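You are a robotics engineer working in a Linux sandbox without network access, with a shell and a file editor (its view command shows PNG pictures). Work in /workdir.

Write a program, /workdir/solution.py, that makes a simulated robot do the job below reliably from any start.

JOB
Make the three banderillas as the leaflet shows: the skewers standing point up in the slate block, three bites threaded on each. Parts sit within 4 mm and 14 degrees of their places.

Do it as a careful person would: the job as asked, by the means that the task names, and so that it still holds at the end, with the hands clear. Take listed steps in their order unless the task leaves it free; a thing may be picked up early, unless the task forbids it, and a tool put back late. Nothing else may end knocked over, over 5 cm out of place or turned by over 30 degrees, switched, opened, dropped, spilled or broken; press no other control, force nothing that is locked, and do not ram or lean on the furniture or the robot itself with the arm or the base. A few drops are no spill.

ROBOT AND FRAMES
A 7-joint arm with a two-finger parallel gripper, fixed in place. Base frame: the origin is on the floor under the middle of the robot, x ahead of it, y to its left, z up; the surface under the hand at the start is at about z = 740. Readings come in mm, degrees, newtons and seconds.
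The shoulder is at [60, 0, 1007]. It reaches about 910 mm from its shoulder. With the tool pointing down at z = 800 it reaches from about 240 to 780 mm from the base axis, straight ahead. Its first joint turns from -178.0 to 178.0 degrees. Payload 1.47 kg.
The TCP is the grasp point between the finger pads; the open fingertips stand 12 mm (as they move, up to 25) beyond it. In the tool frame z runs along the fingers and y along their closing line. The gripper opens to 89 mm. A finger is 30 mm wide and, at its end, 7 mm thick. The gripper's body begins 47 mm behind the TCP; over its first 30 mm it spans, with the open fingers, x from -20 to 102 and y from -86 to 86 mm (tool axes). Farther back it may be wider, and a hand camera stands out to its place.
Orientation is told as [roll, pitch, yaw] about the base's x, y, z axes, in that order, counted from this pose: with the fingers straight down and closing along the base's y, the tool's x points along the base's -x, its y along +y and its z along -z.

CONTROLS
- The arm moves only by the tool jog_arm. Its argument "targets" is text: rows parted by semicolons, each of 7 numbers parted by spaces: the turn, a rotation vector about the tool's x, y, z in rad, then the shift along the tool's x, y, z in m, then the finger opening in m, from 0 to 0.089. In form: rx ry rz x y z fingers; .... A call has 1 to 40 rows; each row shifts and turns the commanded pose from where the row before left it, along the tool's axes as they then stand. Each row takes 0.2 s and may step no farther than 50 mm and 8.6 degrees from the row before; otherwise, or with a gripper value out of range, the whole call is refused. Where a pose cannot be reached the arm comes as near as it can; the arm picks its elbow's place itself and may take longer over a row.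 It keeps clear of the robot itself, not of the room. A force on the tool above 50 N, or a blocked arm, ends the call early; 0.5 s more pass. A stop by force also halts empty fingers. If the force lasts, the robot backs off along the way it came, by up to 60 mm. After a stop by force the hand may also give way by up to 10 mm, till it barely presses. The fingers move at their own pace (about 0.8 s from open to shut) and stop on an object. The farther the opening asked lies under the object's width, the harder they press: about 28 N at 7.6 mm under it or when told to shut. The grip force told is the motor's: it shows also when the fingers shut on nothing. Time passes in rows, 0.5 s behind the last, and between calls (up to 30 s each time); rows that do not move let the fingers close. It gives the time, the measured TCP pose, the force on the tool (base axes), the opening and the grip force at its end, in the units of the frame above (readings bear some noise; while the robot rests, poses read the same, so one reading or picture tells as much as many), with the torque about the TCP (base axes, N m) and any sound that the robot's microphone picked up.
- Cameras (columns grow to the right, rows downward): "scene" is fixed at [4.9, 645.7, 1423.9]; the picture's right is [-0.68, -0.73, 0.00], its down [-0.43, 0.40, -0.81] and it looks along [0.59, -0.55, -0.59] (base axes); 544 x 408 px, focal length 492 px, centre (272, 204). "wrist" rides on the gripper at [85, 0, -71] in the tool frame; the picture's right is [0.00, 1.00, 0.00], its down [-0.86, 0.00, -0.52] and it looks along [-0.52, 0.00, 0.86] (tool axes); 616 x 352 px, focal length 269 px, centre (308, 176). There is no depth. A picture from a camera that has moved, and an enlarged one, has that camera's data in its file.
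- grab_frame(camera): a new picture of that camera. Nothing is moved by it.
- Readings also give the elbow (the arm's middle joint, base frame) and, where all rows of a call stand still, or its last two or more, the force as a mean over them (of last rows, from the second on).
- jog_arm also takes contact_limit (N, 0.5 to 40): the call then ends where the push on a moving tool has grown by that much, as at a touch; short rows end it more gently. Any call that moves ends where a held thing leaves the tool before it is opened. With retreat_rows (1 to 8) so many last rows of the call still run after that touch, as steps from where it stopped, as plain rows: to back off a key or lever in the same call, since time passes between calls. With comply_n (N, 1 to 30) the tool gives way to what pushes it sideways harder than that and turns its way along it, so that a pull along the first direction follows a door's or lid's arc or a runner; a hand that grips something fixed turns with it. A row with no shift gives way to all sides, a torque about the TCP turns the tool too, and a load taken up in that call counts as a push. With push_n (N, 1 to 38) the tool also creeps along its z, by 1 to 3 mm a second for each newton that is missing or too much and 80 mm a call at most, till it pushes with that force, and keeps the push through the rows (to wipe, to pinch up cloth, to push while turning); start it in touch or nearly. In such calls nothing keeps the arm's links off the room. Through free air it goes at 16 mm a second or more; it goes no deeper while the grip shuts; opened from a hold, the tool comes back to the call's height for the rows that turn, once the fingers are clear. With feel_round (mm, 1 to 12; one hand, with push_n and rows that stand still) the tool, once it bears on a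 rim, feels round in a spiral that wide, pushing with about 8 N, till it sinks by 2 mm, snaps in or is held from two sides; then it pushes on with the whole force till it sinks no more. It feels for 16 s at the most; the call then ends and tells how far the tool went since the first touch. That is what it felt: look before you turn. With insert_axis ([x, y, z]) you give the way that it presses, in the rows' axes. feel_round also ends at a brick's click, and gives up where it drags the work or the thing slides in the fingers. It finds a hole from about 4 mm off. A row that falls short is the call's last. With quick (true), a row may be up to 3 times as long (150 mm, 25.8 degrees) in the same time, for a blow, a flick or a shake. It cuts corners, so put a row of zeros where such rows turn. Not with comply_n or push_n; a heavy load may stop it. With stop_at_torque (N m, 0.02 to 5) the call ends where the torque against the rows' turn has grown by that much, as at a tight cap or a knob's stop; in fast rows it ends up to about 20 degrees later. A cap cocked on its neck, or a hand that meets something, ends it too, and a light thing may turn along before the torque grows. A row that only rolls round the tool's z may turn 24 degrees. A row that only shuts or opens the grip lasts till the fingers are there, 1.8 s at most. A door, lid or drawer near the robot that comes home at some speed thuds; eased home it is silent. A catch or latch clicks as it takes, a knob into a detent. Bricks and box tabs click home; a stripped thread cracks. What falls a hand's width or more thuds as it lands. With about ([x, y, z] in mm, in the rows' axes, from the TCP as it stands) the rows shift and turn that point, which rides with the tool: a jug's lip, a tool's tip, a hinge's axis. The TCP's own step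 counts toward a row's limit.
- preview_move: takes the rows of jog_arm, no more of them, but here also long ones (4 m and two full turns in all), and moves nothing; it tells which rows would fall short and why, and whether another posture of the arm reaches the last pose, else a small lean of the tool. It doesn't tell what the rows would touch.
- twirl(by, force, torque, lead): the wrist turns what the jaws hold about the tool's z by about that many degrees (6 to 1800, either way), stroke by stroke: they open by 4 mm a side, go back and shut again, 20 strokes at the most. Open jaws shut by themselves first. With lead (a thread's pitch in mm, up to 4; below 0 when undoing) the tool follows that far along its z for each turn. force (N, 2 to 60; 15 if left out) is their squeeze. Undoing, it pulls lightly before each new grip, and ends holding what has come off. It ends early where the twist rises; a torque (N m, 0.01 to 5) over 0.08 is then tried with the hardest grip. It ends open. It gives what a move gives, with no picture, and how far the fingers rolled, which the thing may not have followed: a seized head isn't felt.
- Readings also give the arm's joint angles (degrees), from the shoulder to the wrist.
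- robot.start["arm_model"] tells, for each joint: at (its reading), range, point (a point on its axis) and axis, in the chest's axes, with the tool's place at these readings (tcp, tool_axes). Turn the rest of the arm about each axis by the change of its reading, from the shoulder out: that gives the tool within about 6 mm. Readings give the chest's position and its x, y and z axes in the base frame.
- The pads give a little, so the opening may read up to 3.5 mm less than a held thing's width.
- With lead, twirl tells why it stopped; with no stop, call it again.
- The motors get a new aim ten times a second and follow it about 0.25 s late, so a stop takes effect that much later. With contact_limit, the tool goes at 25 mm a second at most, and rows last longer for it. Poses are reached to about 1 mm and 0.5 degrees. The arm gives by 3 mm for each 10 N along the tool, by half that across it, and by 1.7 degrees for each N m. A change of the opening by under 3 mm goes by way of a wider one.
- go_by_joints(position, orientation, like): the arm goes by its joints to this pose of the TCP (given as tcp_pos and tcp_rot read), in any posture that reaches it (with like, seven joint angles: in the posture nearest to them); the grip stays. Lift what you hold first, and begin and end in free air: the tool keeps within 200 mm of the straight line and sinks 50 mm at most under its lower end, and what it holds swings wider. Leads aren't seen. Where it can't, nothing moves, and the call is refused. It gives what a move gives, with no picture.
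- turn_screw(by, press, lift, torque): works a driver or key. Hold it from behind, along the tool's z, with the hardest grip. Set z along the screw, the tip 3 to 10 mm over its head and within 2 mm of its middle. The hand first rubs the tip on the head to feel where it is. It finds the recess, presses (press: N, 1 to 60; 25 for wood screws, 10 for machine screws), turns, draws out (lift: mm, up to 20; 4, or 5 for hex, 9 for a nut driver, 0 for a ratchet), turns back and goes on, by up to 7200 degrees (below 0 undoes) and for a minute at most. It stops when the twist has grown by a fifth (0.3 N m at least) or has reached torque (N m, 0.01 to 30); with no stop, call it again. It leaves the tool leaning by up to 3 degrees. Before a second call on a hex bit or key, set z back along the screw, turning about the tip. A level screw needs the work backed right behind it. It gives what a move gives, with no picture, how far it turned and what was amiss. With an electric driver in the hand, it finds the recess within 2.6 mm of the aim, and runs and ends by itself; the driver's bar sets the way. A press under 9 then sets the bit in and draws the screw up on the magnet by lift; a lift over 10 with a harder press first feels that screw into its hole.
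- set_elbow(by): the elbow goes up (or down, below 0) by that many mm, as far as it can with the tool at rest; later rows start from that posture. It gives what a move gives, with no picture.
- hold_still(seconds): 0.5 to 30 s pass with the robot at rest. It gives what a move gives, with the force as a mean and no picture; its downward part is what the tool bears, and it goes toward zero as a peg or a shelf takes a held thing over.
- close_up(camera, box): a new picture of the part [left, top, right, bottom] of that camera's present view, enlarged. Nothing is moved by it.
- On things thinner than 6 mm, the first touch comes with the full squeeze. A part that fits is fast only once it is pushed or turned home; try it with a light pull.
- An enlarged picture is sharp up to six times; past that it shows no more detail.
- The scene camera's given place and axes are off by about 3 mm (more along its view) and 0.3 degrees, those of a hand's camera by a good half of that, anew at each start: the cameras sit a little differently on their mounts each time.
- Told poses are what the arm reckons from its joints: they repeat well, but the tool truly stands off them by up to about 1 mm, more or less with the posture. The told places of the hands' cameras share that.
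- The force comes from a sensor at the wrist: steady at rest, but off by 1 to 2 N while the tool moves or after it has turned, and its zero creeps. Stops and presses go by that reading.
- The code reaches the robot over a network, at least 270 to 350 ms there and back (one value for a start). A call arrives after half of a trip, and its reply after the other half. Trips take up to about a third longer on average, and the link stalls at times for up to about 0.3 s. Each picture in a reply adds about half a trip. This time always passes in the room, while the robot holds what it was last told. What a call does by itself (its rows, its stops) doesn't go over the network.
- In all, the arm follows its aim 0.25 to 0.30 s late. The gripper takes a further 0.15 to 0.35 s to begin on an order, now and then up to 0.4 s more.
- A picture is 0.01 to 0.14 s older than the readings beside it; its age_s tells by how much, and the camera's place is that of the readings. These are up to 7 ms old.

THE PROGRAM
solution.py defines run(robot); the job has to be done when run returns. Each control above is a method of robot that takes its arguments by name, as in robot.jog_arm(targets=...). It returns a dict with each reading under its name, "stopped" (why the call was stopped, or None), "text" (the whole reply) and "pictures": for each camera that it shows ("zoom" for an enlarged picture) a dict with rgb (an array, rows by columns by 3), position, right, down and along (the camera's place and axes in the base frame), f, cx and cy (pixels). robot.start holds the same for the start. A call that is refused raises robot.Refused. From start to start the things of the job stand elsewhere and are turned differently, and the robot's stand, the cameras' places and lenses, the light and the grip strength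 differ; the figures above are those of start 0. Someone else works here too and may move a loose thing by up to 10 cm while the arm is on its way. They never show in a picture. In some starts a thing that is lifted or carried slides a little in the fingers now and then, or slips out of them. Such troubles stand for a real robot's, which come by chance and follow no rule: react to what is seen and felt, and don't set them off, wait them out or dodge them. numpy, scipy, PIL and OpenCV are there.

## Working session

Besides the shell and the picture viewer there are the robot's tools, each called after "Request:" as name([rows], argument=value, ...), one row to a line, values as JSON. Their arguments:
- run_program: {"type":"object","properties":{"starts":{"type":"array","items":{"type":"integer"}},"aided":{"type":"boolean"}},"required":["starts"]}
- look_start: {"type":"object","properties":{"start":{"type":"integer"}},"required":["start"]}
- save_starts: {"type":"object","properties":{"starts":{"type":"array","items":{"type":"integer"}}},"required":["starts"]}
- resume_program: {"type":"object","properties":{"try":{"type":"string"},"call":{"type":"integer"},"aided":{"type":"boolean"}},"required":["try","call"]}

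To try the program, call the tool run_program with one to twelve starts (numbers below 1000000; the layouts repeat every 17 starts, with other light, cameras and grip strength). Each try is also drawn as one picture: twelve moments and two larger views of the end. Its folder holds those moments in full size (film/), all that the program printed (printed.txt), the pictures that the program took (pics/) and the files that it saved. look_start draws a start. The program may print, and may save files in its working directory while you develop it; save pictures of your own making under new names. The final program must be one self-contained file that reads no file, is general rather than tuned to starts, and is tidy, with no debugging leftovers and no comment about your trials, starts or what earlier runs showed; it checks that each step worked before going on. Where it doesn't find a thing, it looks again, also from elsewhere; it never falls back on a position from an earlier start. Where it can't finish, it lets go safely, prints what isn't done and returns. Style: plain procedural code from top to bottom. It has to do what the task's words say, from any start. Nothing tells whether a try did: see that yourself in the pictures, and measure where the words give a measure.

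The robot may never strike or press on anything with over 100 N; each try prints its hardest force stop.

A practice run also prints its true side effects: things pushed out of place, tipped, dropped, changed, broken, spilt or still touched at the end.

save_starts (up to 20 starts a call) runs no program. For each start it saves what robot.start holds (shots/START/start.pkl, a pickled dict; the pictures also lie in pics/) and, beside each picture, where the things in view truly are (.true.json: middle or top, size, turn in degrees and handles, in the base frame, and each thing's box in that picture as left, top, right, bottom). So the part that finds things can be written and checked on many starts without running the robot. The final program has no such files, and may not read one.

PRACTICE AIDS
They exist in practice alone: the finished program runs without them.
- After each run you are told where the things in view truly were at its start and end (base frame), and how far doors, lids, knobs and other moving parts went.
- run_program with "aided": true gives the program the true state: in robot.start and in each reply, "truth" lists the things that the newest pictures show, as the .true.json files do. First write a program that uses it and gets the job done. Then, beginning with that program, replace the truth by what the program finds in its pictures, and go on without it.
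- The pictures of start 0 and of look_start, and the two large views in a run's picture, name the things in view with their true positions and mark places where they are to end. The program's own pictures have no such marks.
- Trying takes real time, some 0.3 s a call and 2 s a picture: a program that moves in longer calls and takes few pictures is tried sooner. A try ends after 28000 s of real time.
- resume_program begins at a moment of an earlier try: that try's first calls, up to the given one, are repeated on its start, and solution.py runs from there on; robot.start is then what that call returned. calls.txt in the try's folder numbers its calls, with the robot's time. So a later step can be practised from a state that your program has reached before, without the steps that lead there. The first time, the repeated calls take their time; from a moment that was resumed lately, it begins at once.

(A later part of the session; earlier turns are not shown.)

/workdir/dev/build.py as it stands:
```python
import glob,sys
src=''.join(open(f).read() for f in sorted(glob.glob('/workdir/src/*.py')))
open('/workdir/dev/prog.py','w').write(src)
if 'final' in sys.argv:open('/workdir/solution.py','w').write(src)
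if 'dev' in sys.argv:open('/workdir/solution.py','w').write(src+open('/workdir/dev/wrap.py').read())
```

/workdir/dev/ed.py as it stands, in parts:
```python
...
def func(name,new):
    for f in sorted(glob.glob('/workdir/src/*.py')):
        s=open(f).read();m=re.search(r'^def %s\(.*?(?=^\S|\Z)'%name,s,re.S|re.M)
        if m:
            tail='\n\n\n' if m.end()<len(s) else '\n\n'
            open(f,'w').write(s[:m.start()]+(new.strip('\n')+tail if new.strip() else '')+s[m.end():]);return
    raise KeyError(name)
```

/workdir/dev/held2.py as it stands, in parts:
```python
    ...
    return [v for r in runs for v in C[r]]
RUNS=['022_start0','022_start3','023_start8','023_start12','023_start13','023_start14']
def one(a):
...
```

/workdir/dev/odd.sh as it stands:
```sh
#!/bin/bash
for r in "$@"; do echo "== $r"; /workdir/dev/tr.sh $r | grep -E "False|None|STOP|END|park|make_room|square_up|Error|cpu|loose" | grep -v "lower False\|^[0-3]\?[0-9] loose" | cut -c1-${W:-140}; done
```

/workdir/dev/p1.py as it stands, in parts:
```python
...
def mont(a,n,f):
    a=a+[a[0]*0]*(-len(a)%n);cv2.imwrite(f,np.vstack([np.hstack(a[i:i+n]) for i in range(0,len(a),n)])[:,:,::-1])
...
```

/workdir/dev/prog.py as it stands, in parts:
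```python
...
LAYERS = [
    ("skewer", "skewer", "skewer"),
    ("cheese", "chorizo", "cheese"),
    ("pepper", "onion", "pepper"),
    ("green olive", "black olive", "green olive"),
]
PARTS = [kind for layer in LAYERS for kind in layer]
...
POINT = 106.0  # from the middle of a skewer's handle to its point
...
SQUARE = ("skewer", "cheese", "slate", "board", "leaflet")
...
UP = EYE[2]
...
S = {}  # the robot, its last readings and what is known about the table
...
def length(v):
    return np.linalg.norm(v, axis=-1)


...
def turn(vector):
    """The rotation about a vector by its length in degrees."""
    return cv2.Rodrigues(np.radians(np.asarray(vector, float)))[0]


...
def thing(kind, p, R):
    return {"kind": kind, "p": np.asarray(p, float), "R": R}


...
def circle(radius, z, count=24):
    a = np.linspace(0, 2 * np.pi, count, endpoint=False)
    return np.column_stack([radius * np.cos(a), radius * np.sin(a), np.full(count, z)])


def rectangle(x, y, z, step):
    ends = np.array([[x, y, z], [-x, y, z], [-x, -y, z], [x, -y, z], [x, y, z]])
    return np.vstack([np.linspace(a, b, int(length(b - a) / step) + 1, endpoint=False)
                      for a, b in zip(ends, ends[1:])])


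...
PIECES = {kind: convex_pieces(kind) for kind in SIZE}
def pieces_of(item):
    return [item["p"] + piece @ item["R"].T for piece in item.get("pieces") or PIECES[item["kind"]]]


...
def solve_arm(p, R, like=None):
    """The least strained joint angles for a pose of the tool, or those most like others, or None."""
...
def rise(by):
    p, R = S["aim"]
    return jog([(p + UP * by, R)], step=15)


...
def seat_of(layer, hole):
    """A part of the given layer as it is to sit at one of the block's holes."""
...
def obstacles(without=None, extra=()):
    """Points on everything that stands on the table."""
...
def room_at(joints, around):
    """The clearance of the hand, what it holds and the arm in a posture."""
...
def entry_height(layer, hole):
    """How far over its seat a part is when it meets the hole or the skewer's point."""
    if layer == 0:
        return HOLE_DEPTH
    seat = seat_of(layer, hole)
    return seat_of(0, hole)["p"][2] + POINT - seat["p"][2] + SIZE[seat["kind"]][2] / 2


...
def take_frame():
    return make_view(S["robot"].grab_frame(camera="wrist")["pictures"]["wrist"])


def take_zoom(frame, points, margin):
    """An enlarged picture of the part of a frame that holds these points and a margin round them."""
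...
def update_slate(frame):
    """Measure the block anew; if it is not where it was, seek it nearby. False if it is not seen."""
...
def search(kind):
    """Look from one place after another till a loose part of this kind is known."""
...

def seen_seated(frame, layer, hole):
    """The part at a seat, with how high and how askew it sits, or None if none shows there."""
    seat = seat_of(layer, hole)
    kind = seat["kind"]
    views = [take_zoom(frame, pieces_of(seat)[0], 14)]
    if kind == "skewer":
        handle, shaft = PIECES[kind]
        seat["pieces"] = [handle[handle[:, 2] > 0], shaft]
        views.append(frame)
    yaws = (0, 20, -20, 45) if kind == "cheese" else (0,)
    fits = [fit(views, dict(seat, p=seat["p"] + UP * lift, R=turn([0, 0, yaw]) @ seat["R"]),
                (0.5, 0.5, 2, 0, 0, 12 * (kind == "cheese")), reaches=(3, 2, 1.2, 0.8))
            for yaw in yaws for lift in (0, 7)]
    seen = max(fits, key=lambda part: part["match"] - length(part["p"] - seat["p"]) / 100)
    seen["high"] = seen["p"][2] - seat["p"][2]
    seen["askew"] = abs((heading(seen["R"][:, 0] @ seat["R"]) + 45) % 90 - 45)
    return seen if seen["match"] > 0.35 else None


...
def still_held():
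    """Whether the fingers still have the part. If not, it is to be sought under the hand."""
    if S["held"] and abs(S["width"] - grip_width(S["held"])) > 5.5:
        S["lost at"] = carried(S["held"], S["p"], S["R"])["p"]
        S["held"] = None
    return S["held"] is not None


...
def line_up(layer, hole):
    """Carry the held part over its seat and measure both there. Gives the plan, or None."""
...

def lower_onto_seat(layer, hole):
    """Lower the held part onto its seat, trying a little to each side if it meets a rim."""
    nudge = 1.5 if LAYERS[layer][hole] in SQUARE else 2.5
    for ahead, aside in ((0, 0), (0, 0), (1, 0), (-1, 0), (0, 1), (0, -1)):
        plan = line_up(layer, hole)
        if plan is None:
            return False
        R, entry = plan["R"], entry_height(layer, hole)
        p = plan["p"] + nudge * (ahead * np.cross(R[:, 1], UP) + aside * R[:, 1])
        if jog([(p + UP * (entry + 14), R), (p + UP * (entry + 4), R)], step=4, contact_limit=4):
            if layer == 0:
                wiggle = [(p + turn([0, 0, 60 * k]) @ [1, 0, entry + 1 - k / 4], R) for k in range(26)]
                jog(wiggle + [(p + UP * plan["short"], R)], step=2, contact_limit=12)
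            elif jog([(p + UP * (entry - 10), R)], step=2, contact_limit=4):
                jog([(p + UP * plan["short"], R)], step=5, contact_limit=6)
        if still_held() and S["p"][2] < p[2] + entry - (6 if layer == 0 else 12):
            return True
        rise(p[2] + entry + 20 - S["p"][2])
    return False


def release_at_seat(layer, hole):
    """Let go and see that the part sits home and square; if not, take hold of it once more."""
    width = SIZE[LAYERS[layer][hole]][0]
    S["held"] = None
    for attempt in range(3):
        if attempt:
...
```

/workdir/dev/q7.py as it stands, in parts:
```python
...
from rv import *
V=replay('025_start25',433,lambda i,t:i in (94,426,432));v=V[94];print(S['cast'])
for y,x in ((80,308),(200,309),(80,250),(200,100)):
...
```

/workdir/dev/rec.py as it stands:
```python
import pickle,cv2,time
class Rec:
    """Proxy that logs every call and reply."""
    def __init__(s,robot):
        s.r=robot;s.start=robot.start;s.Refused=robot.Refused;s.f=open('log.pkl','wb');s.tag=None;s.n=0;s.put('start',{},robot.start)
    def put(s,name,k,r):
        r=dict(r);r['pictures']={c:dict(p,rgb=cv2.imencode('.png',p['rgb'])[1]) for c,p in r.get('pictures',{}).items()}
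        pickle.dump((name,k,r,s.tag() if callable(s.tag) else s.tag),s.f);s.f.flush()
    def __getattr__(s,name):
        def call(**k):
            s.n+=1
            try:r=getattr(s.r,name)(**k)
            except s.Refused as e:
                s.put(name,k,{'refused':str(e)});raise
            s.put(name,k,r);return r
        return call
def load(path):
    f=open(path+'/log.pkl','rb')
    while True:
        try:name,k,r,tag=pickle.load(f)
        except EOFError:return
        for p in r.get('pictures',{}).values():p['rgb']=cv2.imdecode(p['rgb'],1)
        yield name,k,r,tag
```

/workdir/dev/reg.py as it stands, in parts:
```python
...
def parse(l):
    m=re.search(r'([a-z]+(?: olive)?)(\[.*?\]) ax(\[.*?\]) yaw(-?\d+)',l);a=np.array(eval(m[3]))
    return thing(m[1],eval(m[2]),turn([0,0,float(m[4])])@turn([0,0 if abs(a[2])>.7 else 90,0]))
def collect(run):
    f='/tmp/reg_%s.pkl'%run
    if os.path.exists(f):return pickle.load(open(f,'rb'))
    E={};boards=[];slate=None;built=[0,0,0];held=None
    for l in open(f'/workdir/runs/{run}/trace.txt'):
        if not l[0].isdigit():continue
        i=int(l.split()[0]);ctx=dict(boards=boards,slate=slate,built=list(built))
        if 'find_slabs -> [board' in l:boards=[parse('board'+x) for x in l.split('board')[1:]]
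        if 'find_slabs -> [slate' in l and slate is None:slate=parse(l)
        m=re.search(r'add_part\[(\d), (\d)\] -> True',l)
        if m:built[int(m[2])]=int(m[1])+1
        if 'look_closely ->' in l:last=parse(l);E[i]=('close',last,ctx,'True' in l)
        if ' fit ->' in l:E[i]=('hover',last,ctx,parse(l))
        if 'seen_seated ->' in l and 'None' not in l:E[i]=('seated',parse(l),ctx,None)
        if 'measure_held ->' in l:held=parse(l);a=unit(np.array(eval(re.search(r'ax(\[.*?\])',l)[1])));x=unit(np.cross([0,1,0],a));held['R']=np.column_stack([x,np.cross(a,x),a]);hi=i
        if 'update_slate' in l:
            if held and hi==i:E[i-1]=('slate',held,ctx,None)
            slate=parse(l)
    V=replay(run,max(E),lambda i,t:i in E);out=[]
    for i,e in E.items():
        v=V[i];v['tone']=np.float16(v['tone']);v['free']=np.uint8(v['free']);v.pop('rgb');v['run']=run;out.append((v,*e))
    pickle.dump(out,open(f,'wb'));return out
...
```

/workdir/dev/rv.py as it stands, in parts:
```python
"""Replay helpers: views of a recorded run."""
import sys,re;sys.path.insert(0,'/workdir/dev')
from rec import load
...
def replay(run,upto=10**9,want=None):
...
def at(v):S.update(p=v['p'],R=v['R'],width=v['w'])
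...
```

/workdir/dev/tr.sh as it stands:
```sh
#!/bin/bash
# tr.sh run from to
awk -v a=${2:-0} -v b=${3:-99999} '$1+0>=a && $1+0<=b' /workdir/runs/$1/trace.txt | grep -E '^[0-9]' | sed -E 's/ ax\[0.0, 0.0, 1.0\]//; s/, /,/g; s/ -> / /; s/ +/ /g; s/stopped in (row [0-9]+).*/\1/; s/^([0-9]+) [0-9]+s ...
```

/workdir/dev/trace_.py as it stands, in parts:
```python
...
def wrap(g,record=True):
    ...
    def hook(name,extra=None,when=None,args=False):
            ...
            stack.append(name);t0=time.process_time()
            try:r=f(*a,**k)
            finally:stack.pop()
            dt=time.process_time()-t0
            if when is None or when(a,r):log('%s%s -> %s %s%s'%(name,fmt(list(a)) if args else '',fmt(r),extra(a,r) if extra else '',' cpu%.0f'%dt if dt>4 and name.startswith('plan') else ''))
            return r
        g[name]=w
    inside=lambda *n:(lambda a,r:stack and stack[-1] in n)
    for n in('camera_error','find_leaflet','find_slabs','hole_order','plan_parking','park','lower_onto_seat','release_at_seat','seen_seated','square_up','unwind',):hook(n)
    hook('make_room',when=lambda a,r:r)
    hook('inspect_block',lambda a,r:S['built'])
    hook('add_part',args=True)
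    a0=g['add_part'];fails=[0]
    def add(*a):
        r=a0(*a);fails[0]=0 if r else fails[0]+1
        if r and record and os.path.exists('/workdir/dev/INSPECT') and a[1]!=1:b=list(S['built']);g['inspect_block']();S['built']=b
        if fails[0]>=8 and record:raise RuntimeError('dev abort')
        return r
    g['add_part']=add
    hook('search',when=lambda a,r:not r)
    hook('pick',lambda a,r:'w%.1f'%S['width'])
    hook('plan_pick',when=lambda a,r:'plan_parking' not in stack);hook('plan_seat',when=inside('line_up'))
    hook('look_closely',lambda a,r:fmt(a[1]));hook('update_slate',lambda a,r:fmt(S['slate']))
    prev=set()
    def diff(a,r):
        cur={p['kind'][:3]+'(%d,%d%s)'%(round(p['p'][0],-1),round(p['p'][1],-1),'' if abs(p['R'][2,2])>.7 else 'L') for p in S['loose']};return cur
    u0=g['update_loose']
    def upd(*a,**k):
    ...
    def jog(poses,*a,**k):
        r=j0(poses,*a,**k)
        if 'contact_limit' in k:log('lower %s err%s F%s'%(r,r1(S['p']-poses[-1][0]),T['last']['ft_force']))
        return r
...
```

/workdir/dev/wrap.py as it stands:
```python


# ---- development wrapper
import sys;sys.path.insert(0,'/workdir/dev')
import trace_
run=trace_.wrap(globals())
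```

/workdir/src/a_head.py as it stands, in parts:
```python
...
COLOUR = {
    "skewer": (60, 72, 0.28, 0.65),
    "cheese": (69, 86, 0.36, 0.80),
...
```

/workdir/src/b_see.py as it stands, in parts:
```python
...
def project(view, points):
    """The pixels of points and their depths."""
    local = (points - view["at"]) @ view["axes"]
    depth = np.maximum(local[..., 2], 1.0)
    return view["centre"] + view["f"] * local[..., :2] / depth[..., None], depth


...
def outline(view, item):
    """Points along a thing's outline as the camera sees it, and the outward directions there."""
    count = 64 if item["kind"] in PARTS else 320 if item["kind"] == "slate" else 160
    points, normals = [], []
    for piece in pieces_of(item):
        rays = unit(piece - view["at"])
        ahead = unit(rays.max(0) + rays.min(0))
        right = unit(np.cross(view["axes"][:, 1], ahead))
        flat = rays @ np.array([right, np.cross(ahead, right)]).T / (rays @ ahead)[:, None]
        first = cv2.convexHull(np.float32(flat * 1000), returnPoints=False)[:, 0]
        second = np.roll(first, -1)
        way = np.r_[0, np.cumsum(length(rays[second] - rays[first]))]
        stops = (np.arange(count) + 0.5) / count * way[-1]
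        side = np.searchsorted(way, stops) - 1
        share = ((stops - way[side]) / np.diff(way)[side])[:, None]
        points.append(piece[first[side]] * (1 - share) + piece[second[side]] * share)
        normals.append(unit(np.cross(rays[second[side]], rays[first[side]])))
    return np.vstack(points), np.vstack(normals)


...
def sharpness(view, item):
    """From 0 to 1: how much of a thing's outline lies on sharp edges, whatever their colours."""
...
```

View /workdir/pics/a.png

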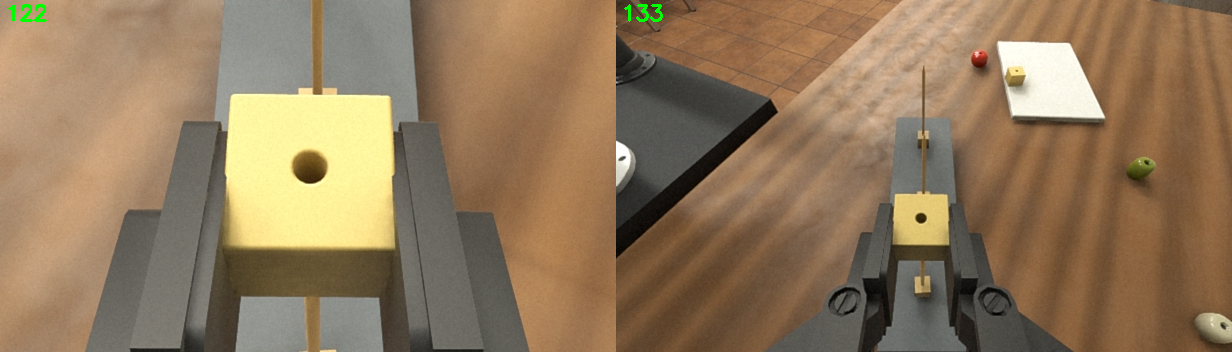

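```bash
cd /workdir; python - <<'E'
import sys;sys.path.insert(0,'/workdir/dev')
from rv import *
ims=[]
for run,ids in(('025_start25',None),('025_start9',None),('022_start3',None),('022_start0',None)):
    ids=[int(l.split()[0])-1 for l in open(f'runs/{run}/trace.txt') if 'measure_held -> True skewer' in l][:3]
    V=replay(run,max(ids),lambda i,t:i in ids)
    for i in ids:
        v=V[i];t=[t for t in v['truth'] if t['name'][:5]=='slate']
        if not t:continue
        t=t[0];c=project(v,np.array(t['centre']))[0].astype(int)
        x=np.clip(c[0]-154,0,308);y=np.clip(c[1]-88,0,176)
        ims.append(cv2.resize(v['rgb'][y:y+176,x:x+308],(524,300),interpolation=cv2.INTER_CUBIC))
mont(ims,3,'pics/a.png')
E
```

```text
(no output)
```

View /workdir/pics/a.png

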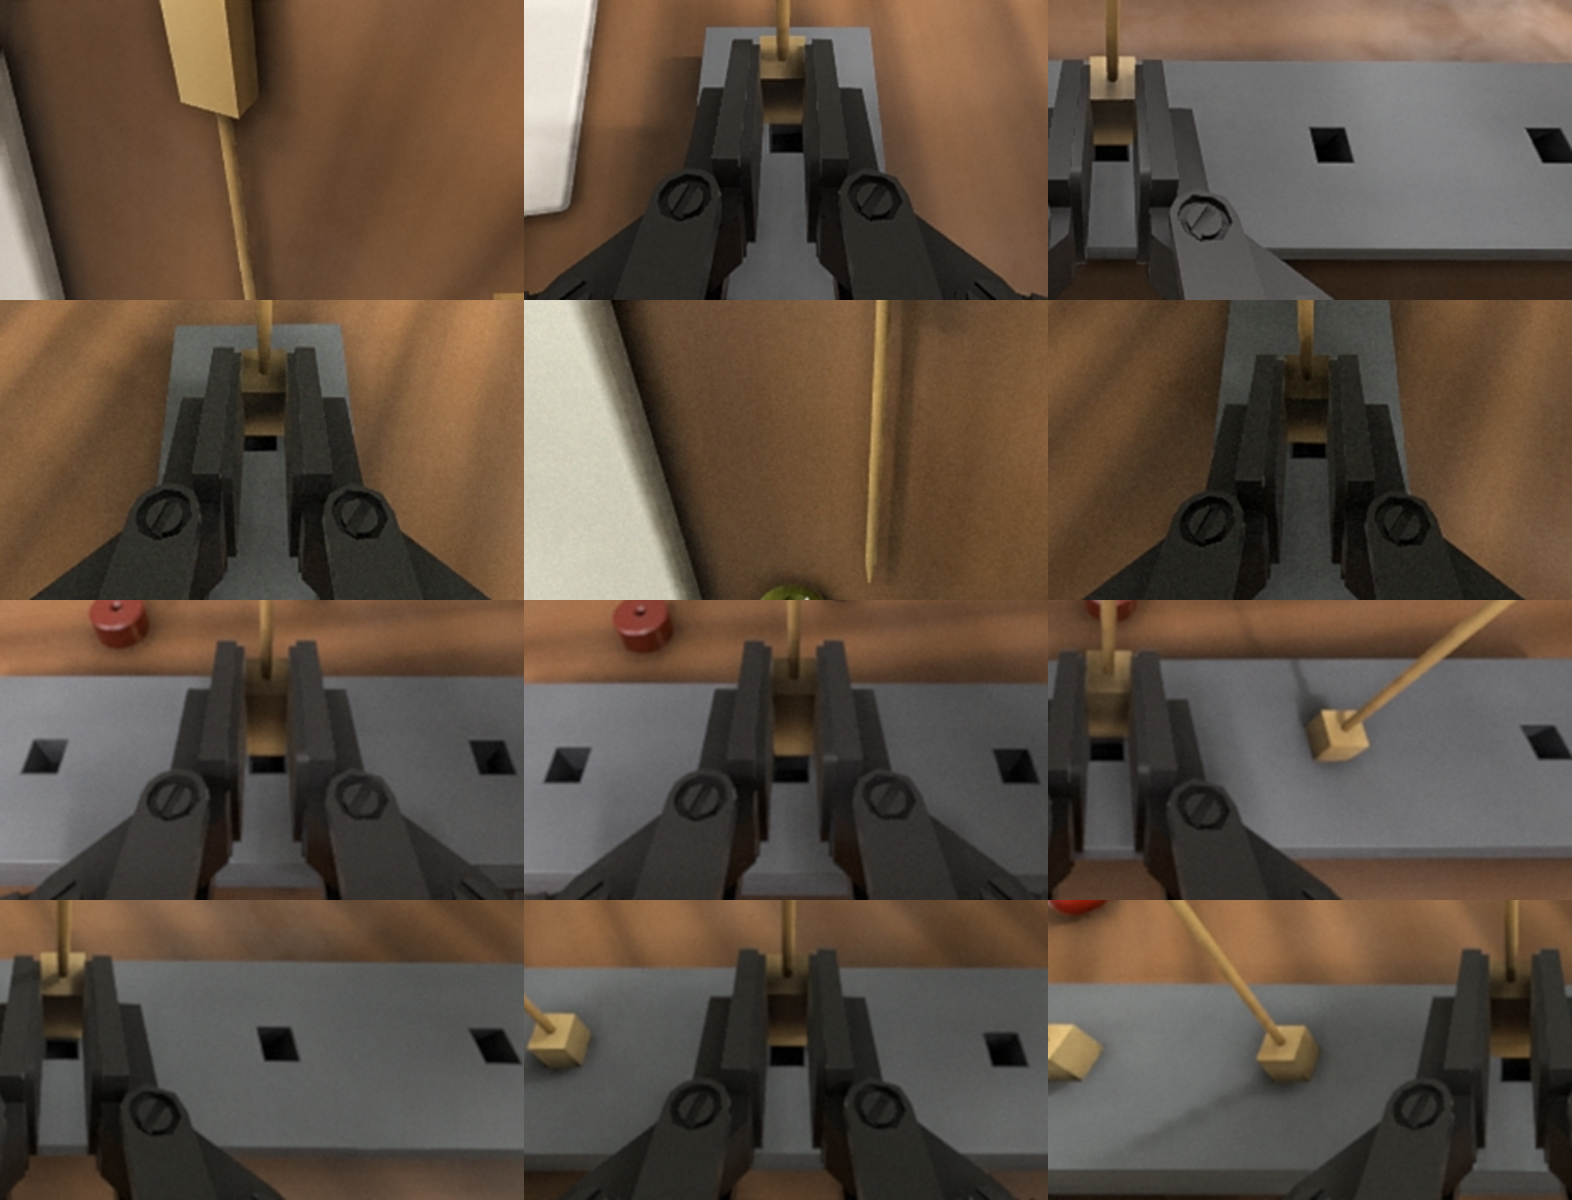

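```bash
cd /workdir; cat > /tmp/sl3.py <<'E'
import sys;sys.path.insert(0,'/workdir/dev')
from reg import *
runs=[f.split('/')[1] for f in sorted(glob.glob('runs/02[235]*/trace.txt')) if '025_start5' not in f]
for run in runs:
    for v,what,part,ctx,x in collect(run):
        if what!='slate' or part['kind']!='skewer':continue
        v=dict(v,tone=np.float32(v['tone']),free=np.float32(v['free']));at(v);out=[]
        T=[t for t in v['truth'] if t['name'][:5]=='slate']
        if not T:continue
        for w in (0,6.3,6.8):
            S.update(ctx,leaflet=[],loose=[]);S['held']=part
            S['slate']=dict(S['slate'],pieces=PIECES['slate']+[rectangle(w,w,16,5)+[(h-1)*80,0,0] for h in range(3) if w and not S['built'][h]])
            ok=update_slate(v);s=S['slate']
            t=T[0];ts=thing('slate',t['centre'],turn([0,0,t['yaw']]))
            if ts['R'][:,0]@s['R'][:,0]<0:ts['R']=ts['R']@turn([0,0,180])
            h=np.round((v['p']-s['p'])@s['R'][:,0]/80)*80
            e=s['p']+h*s['R'][:,0]-ts['p']-h*ts['R'][:,0];y=v['R'][:,1];f=np.cross(y,UP)
            out.append('%5.1f %5.1f m%.2f'%(e@f,e@y,s.get('match',0)))
        print(run[9:],v['i'],' | '.join(out))
E
cat > /tmp/e1.py <<'E'
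import sys;sys.path.insert(0,'dev');from ed import *
sub('''    count = 64 if item["kind"] in PARTS else 320 if item["kind"] == "slate" else 160
    points, normals = [], []
    for piece in pieces_of(item):
''','''    points, normals = [], []
    for piece in pieces_of(item):
        count = 64 if length(np.ptp(piece, axis=0)) < 150 else 320
''')
E
python /tmp/e1.py; python dev/build.py; python /tmp/sl3.py
```

```text
0 40   2.5  -0.1 m0.86 |   2.2  -0.6 m0.73 |   2.4  -0.3 m0.57
0 65   2.3  -1.5 m0.66 |   2.2  -1.6 m0.65 |   2.3  -2.0 m0.58
0 84   1.8  -0.8 m0.95 |   1.3  -0.7 m0.83 |   1.7  -0.8 m0.79
3 44  -2.3   1.7 m0.86 |  -2.2   1.7 m0.83 |  -2.4   1.8 m0.66
3 47  -1.7   1.7 m0.89 |  -1.6   1.7 m0.82 |  -1.8   1.8 m0.64
3 66   1.5   0.5 m0.91 |   1.2  -0.6 m0.75 |   1.3   0.4 m0.69
3 93   0.3   1.3 m0.77 |   1.1   1.2 m0.77 |   0.5   1.4 m0.79
12 40  -0.9   0.9 m0.97 |  -1.0   1.0 m0.96 |  -1.0   0.9 m0.88
12 59  -0.7   0.6 m0.96 |  -0.8   0.5 m0.95 |  -1.2   0.6 m0.93
12 78  -0.7   1.1 m0.95 |  -0.0   0.9 m0.95 |  -0.5   1.1 m0.94
13 71   0.8  -0.0 m0.97 |   0.7  -0.7 m0.85 |   0.7  -0.1 m0.69
13 94  -0.3   0.2 m0.90 |  -0.3   0.7 m0.88 |  -0.3   0.3 m0.76
13 113  -0.5   0.6 m0.96 |  -0.6   0.6 m0.94 |  -0.6   0.6 m0.89
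14 40   0.6   1.0 m0.81 |   0.4   0.1 m0.84 |   0.5   0.2 m0.62
14 60   0.8   0.8 m0.95 |   0.6   0.7 m0.80 |   0.6   0.7 m0.74
14 127   1.2  -0.1 m0.95 |   1.2  -0.1 m0.95 |   1.2  -0.1 m0.95
14 130   1.3   0.1 m0.95 |   1.2   0.1 m0.93 |   1.2   0.1 m0.88
8 41   1.6  -1.2 m0.98 |   1.5  -1.2 m0.83 |   1.6  -1.2 m0.79
8 60   2.0   0.1 m0.88 |   2.0   0.1 m0.80 |   2.0   0.1 m0.67
8 95   2.3  -0.2 m0.94 |   2.2  -0.2 m0.88 |   2.2  -0.2 m0.85
25 55   2.6  -0.2 m0.93 |   2.1  -0.3 m0.76 |   1.6  -0.2 m0.66
25 64   2.2   1.8 m0.95 |   2.1   1.5 m0.87 |   2.2   1.8 m0.68
25 83   2.1   1.0 m0.76 |   2.0   1.2 m0.76 |   2.0   1.7 m0.61
25 110   2.1   1.2 m0.87 |   2.1   1.2 m0.83 |   2.1   1.2 m0.80
30 40  -0.0  -0.4 m0.93 |  -0.2  -0.3 m0.93 |   0.0  -0.4 m0.77
30 59  -0.3  -0.5 m0.94 |  -0.4  -0.5 m0.93 |  -0.4  -0.5 m0.79
30 95  -0.8  -0.7 m0.96 |  -0.9  -0.7 m0.94 |  -0.9  -0.7 m0.90
6 40   0.2  -0.3 m0.97 |   0.0   0.0 m0.91 |   0.0  -0.2 m0.75
6 60   0.5  -0.2 m0.95 |   0.5  -0.2 m0.95 |   0.5  -0.2 m0.83
6 80   1.3  -0.2 m0.97 |   1.2  -0.2 m0.95 |   1.2  -0.2 m0.91
7 40   0.5   0.8 m0.93 |   0.3   0.5 m0.93 |   0.4   0.7 m0.73
7 59  -0.2   0.2 m0.86 |  -0.2   0.2 m0.85 |  -0.3   0.1 m0.77
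7 79  -0.4  -0.0 m0.92 |  -0.6   0.0 m0.90 |  -0.5   0.0 m0.86
9 44   0.7  -0.8 m0.95 |   0.6  -0.9 m0.88 |   0.7  -0.8 m0.79
9 81   1.3  -1.2 m0.97 |   0.4  -1.1 m0.92 |  -0.2  -1.1 m0.86
9 100   0.2  -1.5 m0.96 |   0.1  -1.5 m0.96 |   0.1  -1.5 m0.92
```

```bash
cd /workdir; cat > /tmp/e1.py <<'E'
import sys;sys.path.insert(0,'dev');from ed import *
sub('''def seen_seated(frame, layer, hole):''','''def find_point(view, skewer):
    """A standing skewer, shifted so that its point lies where the picture shows it."""
    shaft = PIECES["skewer"][1]
    top = dict(skewer, pieces=[shaft[shaft[:, 2] > POINT - 25]])
    for span in (np.arange(-6, 6.1, 0.5), np.arange(-0.4, 0.5, 0.2)):
        guesses = [dict(top, p=top["p"] + [x, y, 0]) for x in span for y in span]
        top = max(guesses, key=lambda guess: sharpness(view, guess))
    return dict(top, match=sharpness(view, top))


def sight_skewer(hole):
    """Move the held bite aside to see the skewer's point under it. Gives the skewer, or None."""
    skewer, (p, R) = seat_of(0, hole), S["aim"]
    asides = sorted((p + side * R[:, 1] for side in (60, -60)), key=lambda to: length(to - S["slate"]["p"]))
    for aside in reversed(asides):
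        joints = solve_arm(aside, R, S["joints"])
        if joints is not None and room_at(joints, obstacles()) > 8 and jog([(aside, R)], step=15):
            seen = find_point(take_zoom(take_frame(), skewer["p"] + UP * POINT, 15), skewer)
            jog([(p, R)], step=15)
            return seen if seen["match"] > 0.5 else None
    return None


def seen_seated(frame, layer, hole):''')
func('lower_onto_seat','''
def lower_onto_seat(layer, hole):
    """Lower the held part onto its seat; if it meets a rim, look again and try to each side."""
    nudge = 1.8 if LAYERS[layer][hole] in SQUARE else 2.5
    sighted = None
    for ahead, aside in ((0, 0), (0, 0), (1, 0), (-1, 0), (0, 1), (0, -1)):
        plan = line_up(layer, hole)
        if plan is None:
            return False
        R, entry = plan["R"], entry_height(layer, hole)
        p = plan["p"] + nudge * (ahead * np.cross(R[:, 1], UP) + aside * R[:, 1])
        if sighted:
            p += (sighted["p"] - seat_of(0, hole)["p"]) * [1, 1, 0]
        if jog([(p + UP * (entry + 14), R), (p + UP * (entry + 4), R)], step=4, contact_limit=4):
            if layer == 0:
                wiggle = [(p + turn([0, 0, 60 * k]) @ [1, 0, entry + 1 - k / 4], R) for k in range(26)]
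                jog(wiggle + [(p + UP * plan["short"], R)], step=2, contact_limit=12)
            elif jog([(p + UP * (entry - 10), R)], step=2, contact_limit=4):
                jog([(p + UP * plan["short"], R)], step=5, contact_limit=6)
        if still_held() and S["p"][2] < p[2] + entry - (6 if layer == 0 else 12):
            return True
        rise(p[2] + entry + 20 - S["p"][2])
        if layer > 0 and still_held():
            sighted = sight_skewer(hole)
    return False
''')
E
python /tmp/e1.py
python - <<'E'
s=open('/workdir/dev/trace_.py').read()
s=s.replace("""    hook('search',""","""    hook('find_point',lambda a,r:'d%s'%r1(r['p']-a[1]['p']));hook('sight_skewer',when=lambda a,r:not r)
    l0=g['lower_onto_seat']
    def low(layer,hole):
        if layer and record and os.path.exists('/workdir/dev/SIGHT') and g['line_up'](layer,hole):g['sight_skewer'](hole)
        return l0(layer,hole)
    g['lower_onto_seat']=low
    hook('search',""")
open('/workdir/dev/trace_.py','w').write(s)
E
touch dev/SIGHT; ls dev/INSPECT dev/DROP
python - <<'E'
import sys;sys.path.insert(0,'/workdir/dev')
from rv import *
V=replay('025_start25',94,lambda i,t:i==94);v=V[94]
mont([v['rgb']],1,'/workdir/pics/a.png')
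m=(v['rgb'][...,0]>250)&(v['rgb'][...,2]<200);print(m.sum(),np.median(v['rgb'][m],0),np.median(v['tone'][m],0),S['cast'])
E
```

```text
9508 [254. 202. 158.] [ 0.19798188 -0.17308311  0.2929864 ] [ 0.02407808 -0.04920096]ls: cannot access 'dev/INSPECT': No such file or directory
ls: cannot access 'dev/DROP': No such file or directory
```

View /workdir/pics/a.png

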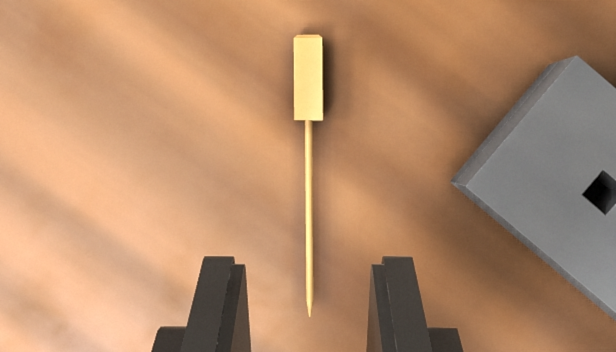

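```bash
cd /workdir; sed -i 's/"skewer": (60, 72, 0.28, 0.65)/"skewer": (60, 78, 0.28, 0.65)/' src/a_head.py; python dev/build.py dev; python dev/reg.py close hover | grep -E "skewer|cheese"; timeout 500 python dev/fake.py 1 5 2>&1 | tail -5
```

```text
close       cheese      n 28 score mean 1.34 min 0.94 max 1.45 (25_7:89) xy mean 0.7 max 1.5 (23_14:161) z -0.1..0.0
close       skewer      n 43 score mean 0.92 min 0.74 max 0.96 (25_25:94) xy mean 0.8 max 1.6 (25_9:35) z 0.0..0.0
hover       cheese      n 26 score mean 0.92 min 0.73 max 0.99 (25_9:154) xy mean 0.8 max 2.1 (25_7:92) z -0.1..0.0
hover       skewer      n 42 score mean 0.78 min 0.58 max 0.85 (23_13:49) xy mean 1.3 max 3.1 (23_13:88) z 0.0..0.0
hover-gone  cheese      n  2 score mean 0.02 min 0.00 max 0.04 (25_25:262) xy mean 58.8 max 65.6 (25_25:262) z 0.0..0.0
1 [4, 4, 4] 16
5 [4, 4, 4] 17
```

Request:
run_program(starts=[5,1,2,10,11,15,16], aided=true)

```text
start 5: the program ran to its end; ended at 632 s after 355 calls; force stops 0; side effects: none; picture: runs/026_start5/film.png
truly, at the start (base frame, mm): slate block middle [470.0, 21.0, 756.0], turned -166.0 degrees; skewer middle [720.0, 264.0, 746.0], turned 99.0 degrees; cheese cube middle [678.0, 309.0, 750.0], turned -24.0 degrees; cherry pepper middle [732.0, 103.0, 750.0], turned -24.0 degrees; green olive middle [448.0, 125.0, 753.0], turned -89.0 degrees; skewer middle [758.0, -140.0, 746.0], turned 97.0 degrees; chorizo piece middle [543.0, -371.0, 749.0], turned 26.0 degrees; cocktail onion middle [563.0, 148.0, 749.0], turned -140.0 degrees; black olive middle [453.0, -95.0, 751.0], turned 12.0 degrees; skewer middle [700.0, -173.0, 746.0], turned 93.0 degrees; cheese cube middle [630.0, 47.0, 750.0], turned 118.0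 degrees; cherry pepper middle [777.0, -263.0, 750.0], turned -85.0 degrees; green olive middle [663.0, -13.0, 753.0], turned -110.0 degrees; small board middle [595.0, -180.0, 745.0], turned -90.0 degrees
truly, at the end (base frame, mm): slate block middle [470.0, 21.0, 756.0], turned -166.0 degrees; skewer middle [392.0, 1.0, 814.0], turned -75.0 degrees; cheese cube middle [392.0, 0.0, 798.0], turned 104.0 degrees; cherry pepper middle [548.0, 40.0, 818.0], turned -21.0 degrees; green olive middle [548.0, 40.0, 842.0], turned -99.0 degrees; skewer middle [469.0, 21.0, 814.0], turned -77.0 degrees; chorizo piece middle [470.0, 20.0, 797.0], turned -17.0 degrees; cocktail onion middle [470.0, 20.0, 815.0], turned -157.0 degrees; black olive middle [469.0, 21.0, 836.0], turned 57.0 degrees; skewer middle [547.0, 41.0, 814.0], turned -76.0 degrees; cheese cube middle [547.0, 41.0, 798.0], turned 104.0 degrees; cherry pepper middle [391.0, 0.0, 818.0], turned -84.0 degrees; green olive middle [392.0, -1.0, 842.0], turned -114.0 degrees; small board middle [595.0, -180.0, 745.0], turned -90.0 degrees

start 1: the program ran to its end; ended at 623 s after 360 calls; force stops 0; side effects: none; picture: runs/026_start1/film.png
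truly, at the start (base frame, mm): slate block middle [597.0, 128.0, 756.0], turned -25.0 degrees; skewer middle [698.0, 437.0, 746.0], turned 74.0 degrees; cheese cube middle [396.0, 193.0, 750.0], turned -130.0 degrees; cherry pepper middle [535.0, 506.0, 760.0], turned 13.0 degrees; green olive middle [360.0, 323.0, 753.0], turned -108.0 degrees; skewer middle [810.0, -1.0, 746.0], turned 88.0 degrees; chorizo piece middle [624.0, 286.0, 749.0], turned 27.0 degrees; cocktail onion middle [425.0, 252.0, 749.0], turned 46.0 degrees; black olive middle [742.0, 249.0, 751.0], turned 9.0 degrees; skewer middle [699.0, -116.0, 746.0], turned 74.0 degrees; cheese cube middle [885.0, -5.0, 750.0], turned 12.0 degrees; cherry pepper middle [703.0, -15.0, 750.0], turned -117.0 degrees; green olive middle [495.0, 298.0, 753.0], turned -148.0 degrees; small board middle [595.0, -80.0, 745.0], turned -90.0 degrees
truly, at the end (base frame, mm): slate block middle [597.0, 128.0, 756.0], turned -25.0 degrees; skewer middle [670.0, 93.0, 814.0], turned 64.0 degrees; cheese cube middle [525.0, 163.0, 798.0], turned -25.0 degrees; cherry pepper middle [670.0, 93.0, 818.0], turned 36.0 degrees; green olive middle [524.0, 162.0, 842.0], turned -134.0 degrees; skewer middle [597.0, 128.0, 814.0], turned 64.0 degrees; chorizo piece middle [597.0, 127.0, 797.0], turned 61.0 degrees; cocktail onion middle [597.0, 128.0, 815.0], turned 21.0 degrees; black olive middle [597.0, 128.0, 836.0], turned 15.0 degrees; skewer middle [525.0, 162.0, 814.0], turned 65.0 degrees; cheese cube middle [669.0, 93.0, 798.0], turned 65.0 degrees; cherry pepper middle [524.0, 163.0, 818.0], turned -52.0 degrees; green olive middle [670.0, 93.0, 842.0], turned -128.0 degrees; small board middle [595.0, -80.0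, 745.0], turned -90.0 degrees

start 2: the program ran to its end; ended at 614 s after 349 calls; force stops 0; side effects: none; picture: runs/026_start2/film.png
truly, at the start (base frame, mm): slate block middle [422.0, 177.0, 756.0], turned -28.0 degrees; skewer middle [688.0, 405.0, 746.0], turned 92.0 degrees; cheese cube middle [588.0, 534.0, 760.0], turned -74.0 degrees; cherry pepper middle [687.0, 71.0, 750.0], turned -137.0 degrees; green olive middle [601.0, 437.0, 763.0], turned 28.0 degrees; skewer middle [746.0, -74.0, 746.0], turned 95.0 degrees; chorizo piece middle [448.0, -114.0, 759.0], turned 153.0 degrees; cocktail onion middle [693.0, 202.0, 749.0], turned -155.0 degrees; black olive middle [651.0, -156.0, 751.0], turned 1.0 degrees; skewer middle [710.0, -101.0, 746.0], turned 90.0 degrees; cheese cube middle [638.0, 129.0, 750.0], turned 92.0 degrees; cherry pepper middle [800.0, -20.0, 750.0], turned -151.0 degrees; green olive middle [683.0, 251.0, 753.0], turned -123.0 degrees; small board middle [503.0, -104.0, 745.0], turned -104.0 degrees
truly, at the end (base frame, mm): slate block middle [422.0, 177.0, 756.0], turned -28.0 degrees; skewer middle [492.0, 139.0, 814.0], turned -117.0 degrees; cheese cube middle [493.0, 140.0, 798.0], turned -28.0 degrees; cherry pepper middle [351.0, 215.0, 818.0], turned -140.0 degrees; green olive middle [494.0, 139.0, 842.0], turned 24.0 degrees; skewer middle [421.0, 177.0, 814.0], turned -118.0 degrees; chorizo piece middle [422.0, 177.0, 797.0], turned 150.0 degrees; cocktail onion middle [421.0, 176.0, 815.0], turned -174.0 degrees; black olive middle [421.0, 176.0, 836.0], turned 8.0 degrees; skewer middle [351.0, 215.0, 814.0], turned -118.0 degrees; cheese cube middle [351.0, 215.0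, 798.0], turned 62.0 degrees; cherry pepper middle [493.0, 139.0, 818.0], turned -135.0 degrees; green olive middle [350.0, 214.0, 842.0], turned -154.0 degrees; small board middle [503.0, -104.0, 745.0], turned -104.0 degrees

start 10: the program ran to its end; ended at 604 s after 358 calls; force stops 1, the hardest at 51 N; side effects: none; picture: runs/026_start10/film.png
truly, at the start (base frame, mm): slate block middle [639.0, 73.0, 756.0], turned -48.0 degrees; skewer middle [690.0, 276.0, 746.0], turned 89.0 degrees; cheese cube middle [456.0, 266.0, 750.0], turned -137.0 degrees; cherry pepper middle [427.0, 154.0, 750.0], turned -43.0 degrees; green olive middle [476.0, 321.0, 753.0], turned -172.0 degrees; skewer middle [742.0, -132.0, 746.0], turned 96.0 degrees; chorizo piece middle [818.0, -73.0, 749.0], turned -64.0 degrees; cocktail onion middle [748.0, 287.0, 749.0], turned 145.0 degrees; black olive middle [587.0, -93.0, 761.0], turned 164.0 degrees; skewer middle [691.0, -217.0, 746.0], turned 83.0 degrees; cheese cube middle [468.0, -160.0, 750.0], turned 30.0 degrees; cherry pepper middle [385.0, 26.0, 750.0], turned 73.0 degrees; green olive middle [668.0, -71.0, 753.0], turned 84.0 degrees; small board middle [595.0, -180.0, 745.0], turned -90.0 degrees
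truly, at the end (base frame, mm): slate block middle [639.0, 73.0, 756.0], turned -48.0 degrees; skewer middle [692.0, 13.0, 814.0], turned 42.0 degrees; cheese cube middle [692.0, 13.0, 798.0], turned -48.0 degrees; cherry pepper middle [693.0, 13.0, 818.0], turned -108.0 degrees; green olive middle [585.0, 134.0, 842.0], turned 169.0 degrees; skewer middle [639.0, 73.0, 814.0], turned 42.0 degrees; chorizo piece middle [639.0, 74.0, 797.0], turned -65.0 degrees; cocktail onion middle [639.0, 73.0, 815.0], turned 130.0 degrees; black olive middle [639.0, 74.0, 836.0], turned 138.0 degrees; skewer middle [586.0, 133.0, 814.0], turned 41.0 degrees; cheese cube middle [586.0, 133.0, 798.0], turned 41.0 degrees; cherry pepper middle [586.0, 134.0, 818.0], turned 5.0 degrees; green olive middle [693.0, 13.0, 842.0], turned 79.0 degrees; small board middle [595.0, -180.0, 745.0], turned -90.0 degrees; leaflet middle [881.0, 195.0, 873.0], turned -92.0 degrees

start 11: the program ran to its end; ended at 625 s after 364 calls; force stops 0; side effects: none; picture: runs/026_start11/film.png
truly, at the start (base frame, mm): slate block middle [476.0, 76.0, 756.0], turned -113.0 degrees; skewer middle [698.0, 298.0, 746.0], turned 92.0 degrees; cheese cube middle [741.0, 226.0, 750.0], turned 136.0 degrees; cherry pepper middle [495.0, 413.0, 760.0], turned 61.0 degrees; green olive middle [525.0, 273.0, 763.0], turned -30.0 degrees; skewer middle [739.0, -178.0, 746.0], turned 88.0 degrees; chorizo piece middle [520.0, -233.0, 759.0], turned 115.0 degrees; cocktail onion middle [619.0, 88.0, 749.0], turned 124.0 degrees; black olive middle [784.0, -214.0, 751.0], turned -51.0 degrees; skewer middle [643.0, -116.0, 746.0], turned 118.0 degrees; cheese cube middle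 [746.0, 8.0, 750.0], turned 155.0 degrees; cherry pepper middle [815.0, -131.0, 750.0], turned 18.0 degrees; green olive middle [689.0, -2.0, 753.0], turned -89.0 degrees; small board middle [569.0, 341.0, 745.0], turned -76.0 degrees
truly, at the end (base frame, mm): slate block middle [476.0, 76.0, 756.0], turned -113.0 degrees; skewer middle [444.0, 3.0, 814.0], turned 156.0 degrees; cheese cube middle [443.0, 3.0, 798.0], turned -24.0 degrees; cherry pepper middle [508.0, 150.0, 818.0], turned 14.0 degrees; green olive middle [508.0, 151.0, 842.0], turned -68.0 degrees; skewer middle [476.0, 77.0, 814.0], turned 158.0 degrees; chorizo piece middle [475.0, 76.0, 797.0], turned 105.0 degrees; cocktail onion middle [476.0, 77.0, 815.0], turned 159.0 degrees; black olive middle [475.0, 75.0, 836.0], turned -75.0 degrees; skewer middle [508.0, 150.0, 814.0], turned -23.0 degrees; cheese cube middle [508.0, 150.0, 798.0], turned 157.0 degrees; cherry pepper middle [443.0, 2.0, 818.0], turned -8.0 degrees; green olive middle [443.0, 3.0, 842.0], turned -86.0 degrees; small board middle [569.0, 341.0, 745.0], turned -76.0 degrees

start 15: the program ran to its end; ended at 589 s after 349 calls; force stops 0; side effects: none; picture: runs/026_start15/film.png
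truly, at the start (base frame, mm): slate block middle [604.0, 16.0, 756.0], turned -1.0 degrees; skewer middle [740.0, 250.0, 746.0], turned 72.0 degrees; cheese cube middle [466.0, 251.0, 750.0], turned -70.0 degrees; cherry pepper middle [625.0, 323.0, 760.0], turned -115.0 degrees; green olive middle [760.0, 245.0, 750.0], turned 73.0 degrees; skewer middle [768.0, -118.0, 746.0], turned 86.0 degrees; chorizo piece middle [594.0, 164.0, 749.0], turned 73.0 degrees; cocktail onion middle [389.0, 91.0, 749.0], turned -165.0 degrees; black olive middle [594.0, 120.0, 751.0], turned 176.0 degrees; skewer middle [703.0, -122.0, 746.0], turned 76.0 degrees; cheese cube middle [723.0, 114.0, 750.0], turned -108.0 degrees; cherry pepper middle [846.0, -123.0, 750.0], turned 51.0 degrees; green olive middle [461.0, -120.0, 753.0], turned -110.0 degrees
truly, at the end (base frame, mm): slate block middle [604.0, 16.0, 756.0], turned -1.0 degrees; skewer middle [685.0, 14.0, 814.0], turned -91.0 degrees; cheese cube middle [524.0, 19.0, 798.0], turned -91.0 degrees; cherry pepper middle [524.0, 19.0, 818.0], turned -142.0 degrees; green olive middle [686.0, 15.0, 842.0], turned 25.0 degrees; skewer middle [604.0, 16.0, 814.0], turned -92.0 degrees; chorizo piece middle [604.0, 17.0, 797.0], turned 77.0 degrees; cocktail onion middle [604.0, 17.0, 815.0], turned -167.0 degrees; black olive middle [605.0, 17.0, 836.0], turned -123.0 degrees; skewer middle [525.0, 18.0, 814.0], turned -92.0 degrees; cheese cube middle [685.0, 14.0, 798.0], turned 179.0 degrees; cherry pepper middle [685.0, 14.0, 818.0], turned 110.0 degrees; green olive middle [524.0, 18.0, 842.0], turned -112.0 degrees; small board middle [595.0, -180.0, 745.0], turned -90.0 degrees; leaflet middle [902.0, 160.0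, 873.0], turned -88.0 degrees

start 16: the program ran to its end; ended at 683 s after 381 calls; force stops 0; side effects: none; picture: runs/026_start16/film.png
truly, at the start (base frame, mm): slate block middle [427.0, 131.0, 756.0], turned 90.0 degrees; skewer middle [747.0, 382.0, 746.0], turned 93.0 degrees; cheese cube middle [594.0, 418.0, 760.0], turned 77.0 degrees; cherry pepper middle [556.0, 209.0, 750.0], turned 39.0 degrees; green olive middle [637.0, 320.0, 750.0], turned 148.0 degrees; skewer middle [662.0, -70.0, 746.0], turned 93.0 degrees; chorizo piece middle [740.0, 193.0, 749.0], turned -64.0 degrees; cocktail onion middle [483.0, 423.0, 749.0], turned 133.0 degrees; black olive middle [592.0, 274.0, 751.0], turned -103.0 degrees; skewer middle [713.0, -110.0, 746.0], turned 83.0 degrees; cheese cube middle [578.0, -30.0, 760.0], turned -90.0 degrees; cherry pepper middle [646.0, 177.0, 750.0], turned -56.0 degrees; green olive middle [873.0, -95.0, 753.0], turned -13.0 degrees; small board middle [560.0, -75.0, 745.0], turned -93.0 degrees
truly, at the end (base frame, mm): slate block middle [427.0, 131.0, 756.0], turned 90.0 degrees; skewer middle [427.0, 131.0, 814.0], turned -179.0 degrees; cheese cube middle [427.0, 52.0, 798.0], turned 90.0 degrees; cherry pepper middle [426.0, 212.0, 818.0], turned 61.0 degrees; green olive middle [425.0, 212.0, 842.0], turned -126.0 degrees; skewer middle [427.0, 51.0, 814.0], turned -180.0 degrees; chorizo piece middle [427.0, 132.0, 797.0], turned -108.0 degrees; cocktail onion middle [427.0, 131.0, 815.0], turned 161.0 degrees; black olive middle [426.0, 131.0, 836.0], turned -86.0 degrees; skewer middle [426.0, 211.0, 814.0], turned 180.0 degrees; cheese cube middle [426.0, 211.0, 798.0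], turned -91.0 degrees; cherry pepper middle [427.0, 52.0, 818.0], turned -69.0 degrees; green olive middle [427.0, 52.0, 842.0], turned -70.0 degrees; small board middle [560.0, -75.0, 745.0], turned -93.0 degrees; leaflet middle [877.0, 203.0, 873.0], turned -92.0 degrees
```

```bash
cd /workdir; ls runs/026_start10; W=120 dev/odd.sh 026_start10 026_start5 026_start1 026_start2 026_start11 026_start15 026_start16 | grep -v "loose\|seen_seated None"
```

```text
calls.txt
film
film.png
log.pkl
pics
printed.txt
solution.py
trace.txt
== 026_start10
307 STOP [568.5,174.6,931.8] F[-19.1,26.0,-14.9] row 2
307 follow_route False q[7,1,6,142,-32,-5,28] plan[27,2,-7,136,73,3,-80]
308 STOP [611.6,-33.5,974.2] F[-0.4,-31.0,0.0] row 3
310 unwind None 
358 END built [4,4,4] cpu 43
== 026_start5
114 STOP [392.2,-7.0,905.7] F[-0.2,-0.1,1.1] row 5
355 END built [4,4,4] cpu 47
== 026_start1
68 unwind None 
213 pick False w41.3
213 add_part[2,2] False 
216 add_part[2,2] False 
360 END built [4,4,4] cpu 45
== 026_start2
148 plan_pick {cost=2.49 p=[450.3,-108.8,782.6] R=(y93 t-40 r8) above=[2,10,1,136,-51,56,129] opening=41.70 direct=True}
168 STOP [424.2,183.0,882.9] F[0.0,-0.1,-0.3] row 6
204 unwind None 
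349 END built [4,4,4] cpu 54
== 026_start11
156 unwind None 
246 unwind None 
250 plan_pick {cost=1.39 p=[617.3,82.0,769.8] R=(y-90 t-40 r0) above=[-6,33,1,103,48,58,-126] opening=37.00 direct=True}
364 END built [4,4,4] cpu 53
== 026_start15
349 END built [4,4,4] cpu 41
== 026_start16
145 STOP [423.1,213.3,906.2] F[0.1,0.1,0.8] row 7
219 unwind None 
222 plan_pick {cost=1.45 p=[552.3,213.9,769.8] R=(y128 t-40 r0) above=[37,27,0,113,-54,53,127] opening=41.60 direct=True
249 plan_pick {cost=1.41 p=[485.8,418.6,769.8] R=(y-55 t-40 r0) above=[32,38,-1,95,48,60,-123] opening=37.00 direct=True
314 update_slate False slate[427.1,130.9,756.0] yaw90 ma0.98
324 update_slate False slate[427.5,130.0,755.8] yaw90 ma0.87
331 update_slate False slate[427.5,130.0,755.8] yaw90 ma0.87
341 update_slate False slate[427.2,130.0,755.8] yaw90 ma0.89
381 END built [4,4,4] cpu 60
```

```bash
cd /workdir; cat > dev/sight.py <<'E'
import sys;sys.path.insert(0,'/workdir/dev')
from reg import *
ims=[]
for run in sys.argv[1:]:
    L={int(l.split()[0]):l for l in open(f'/workdir/runs/{run}/trace.txt') if 'find_point' in l}
    V=replay(run,max(L),lambda i,t:i in L)
    for i,l in L.items():
        v=V[i];s=parse(l);sh=PIECES['skewer'][1];s['pieces']=[sh[sh[:,2]>POINT-25]]
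        im=v['rgb'].copy()
        for q in project(v,outline(v,s)[0][::3])[0]:cv2.circle(im,tuple(np.int32(q.round()).tolist()),1,(0,255,255),-1)
        im=im[106:246,218:398].copy();cv2.putText(im,re.search('ma(.*)',l)[1].replace(', 0.0]','').replace(' ',''),(2,14),0,.45,(0,255,0),1);ims.append(im)
mont(ims,9,'/workdir/pics/a.png')
E
python dev/sight.py 026_start{5,1,2,10,11,15,16}
```

```text
(no output)
```

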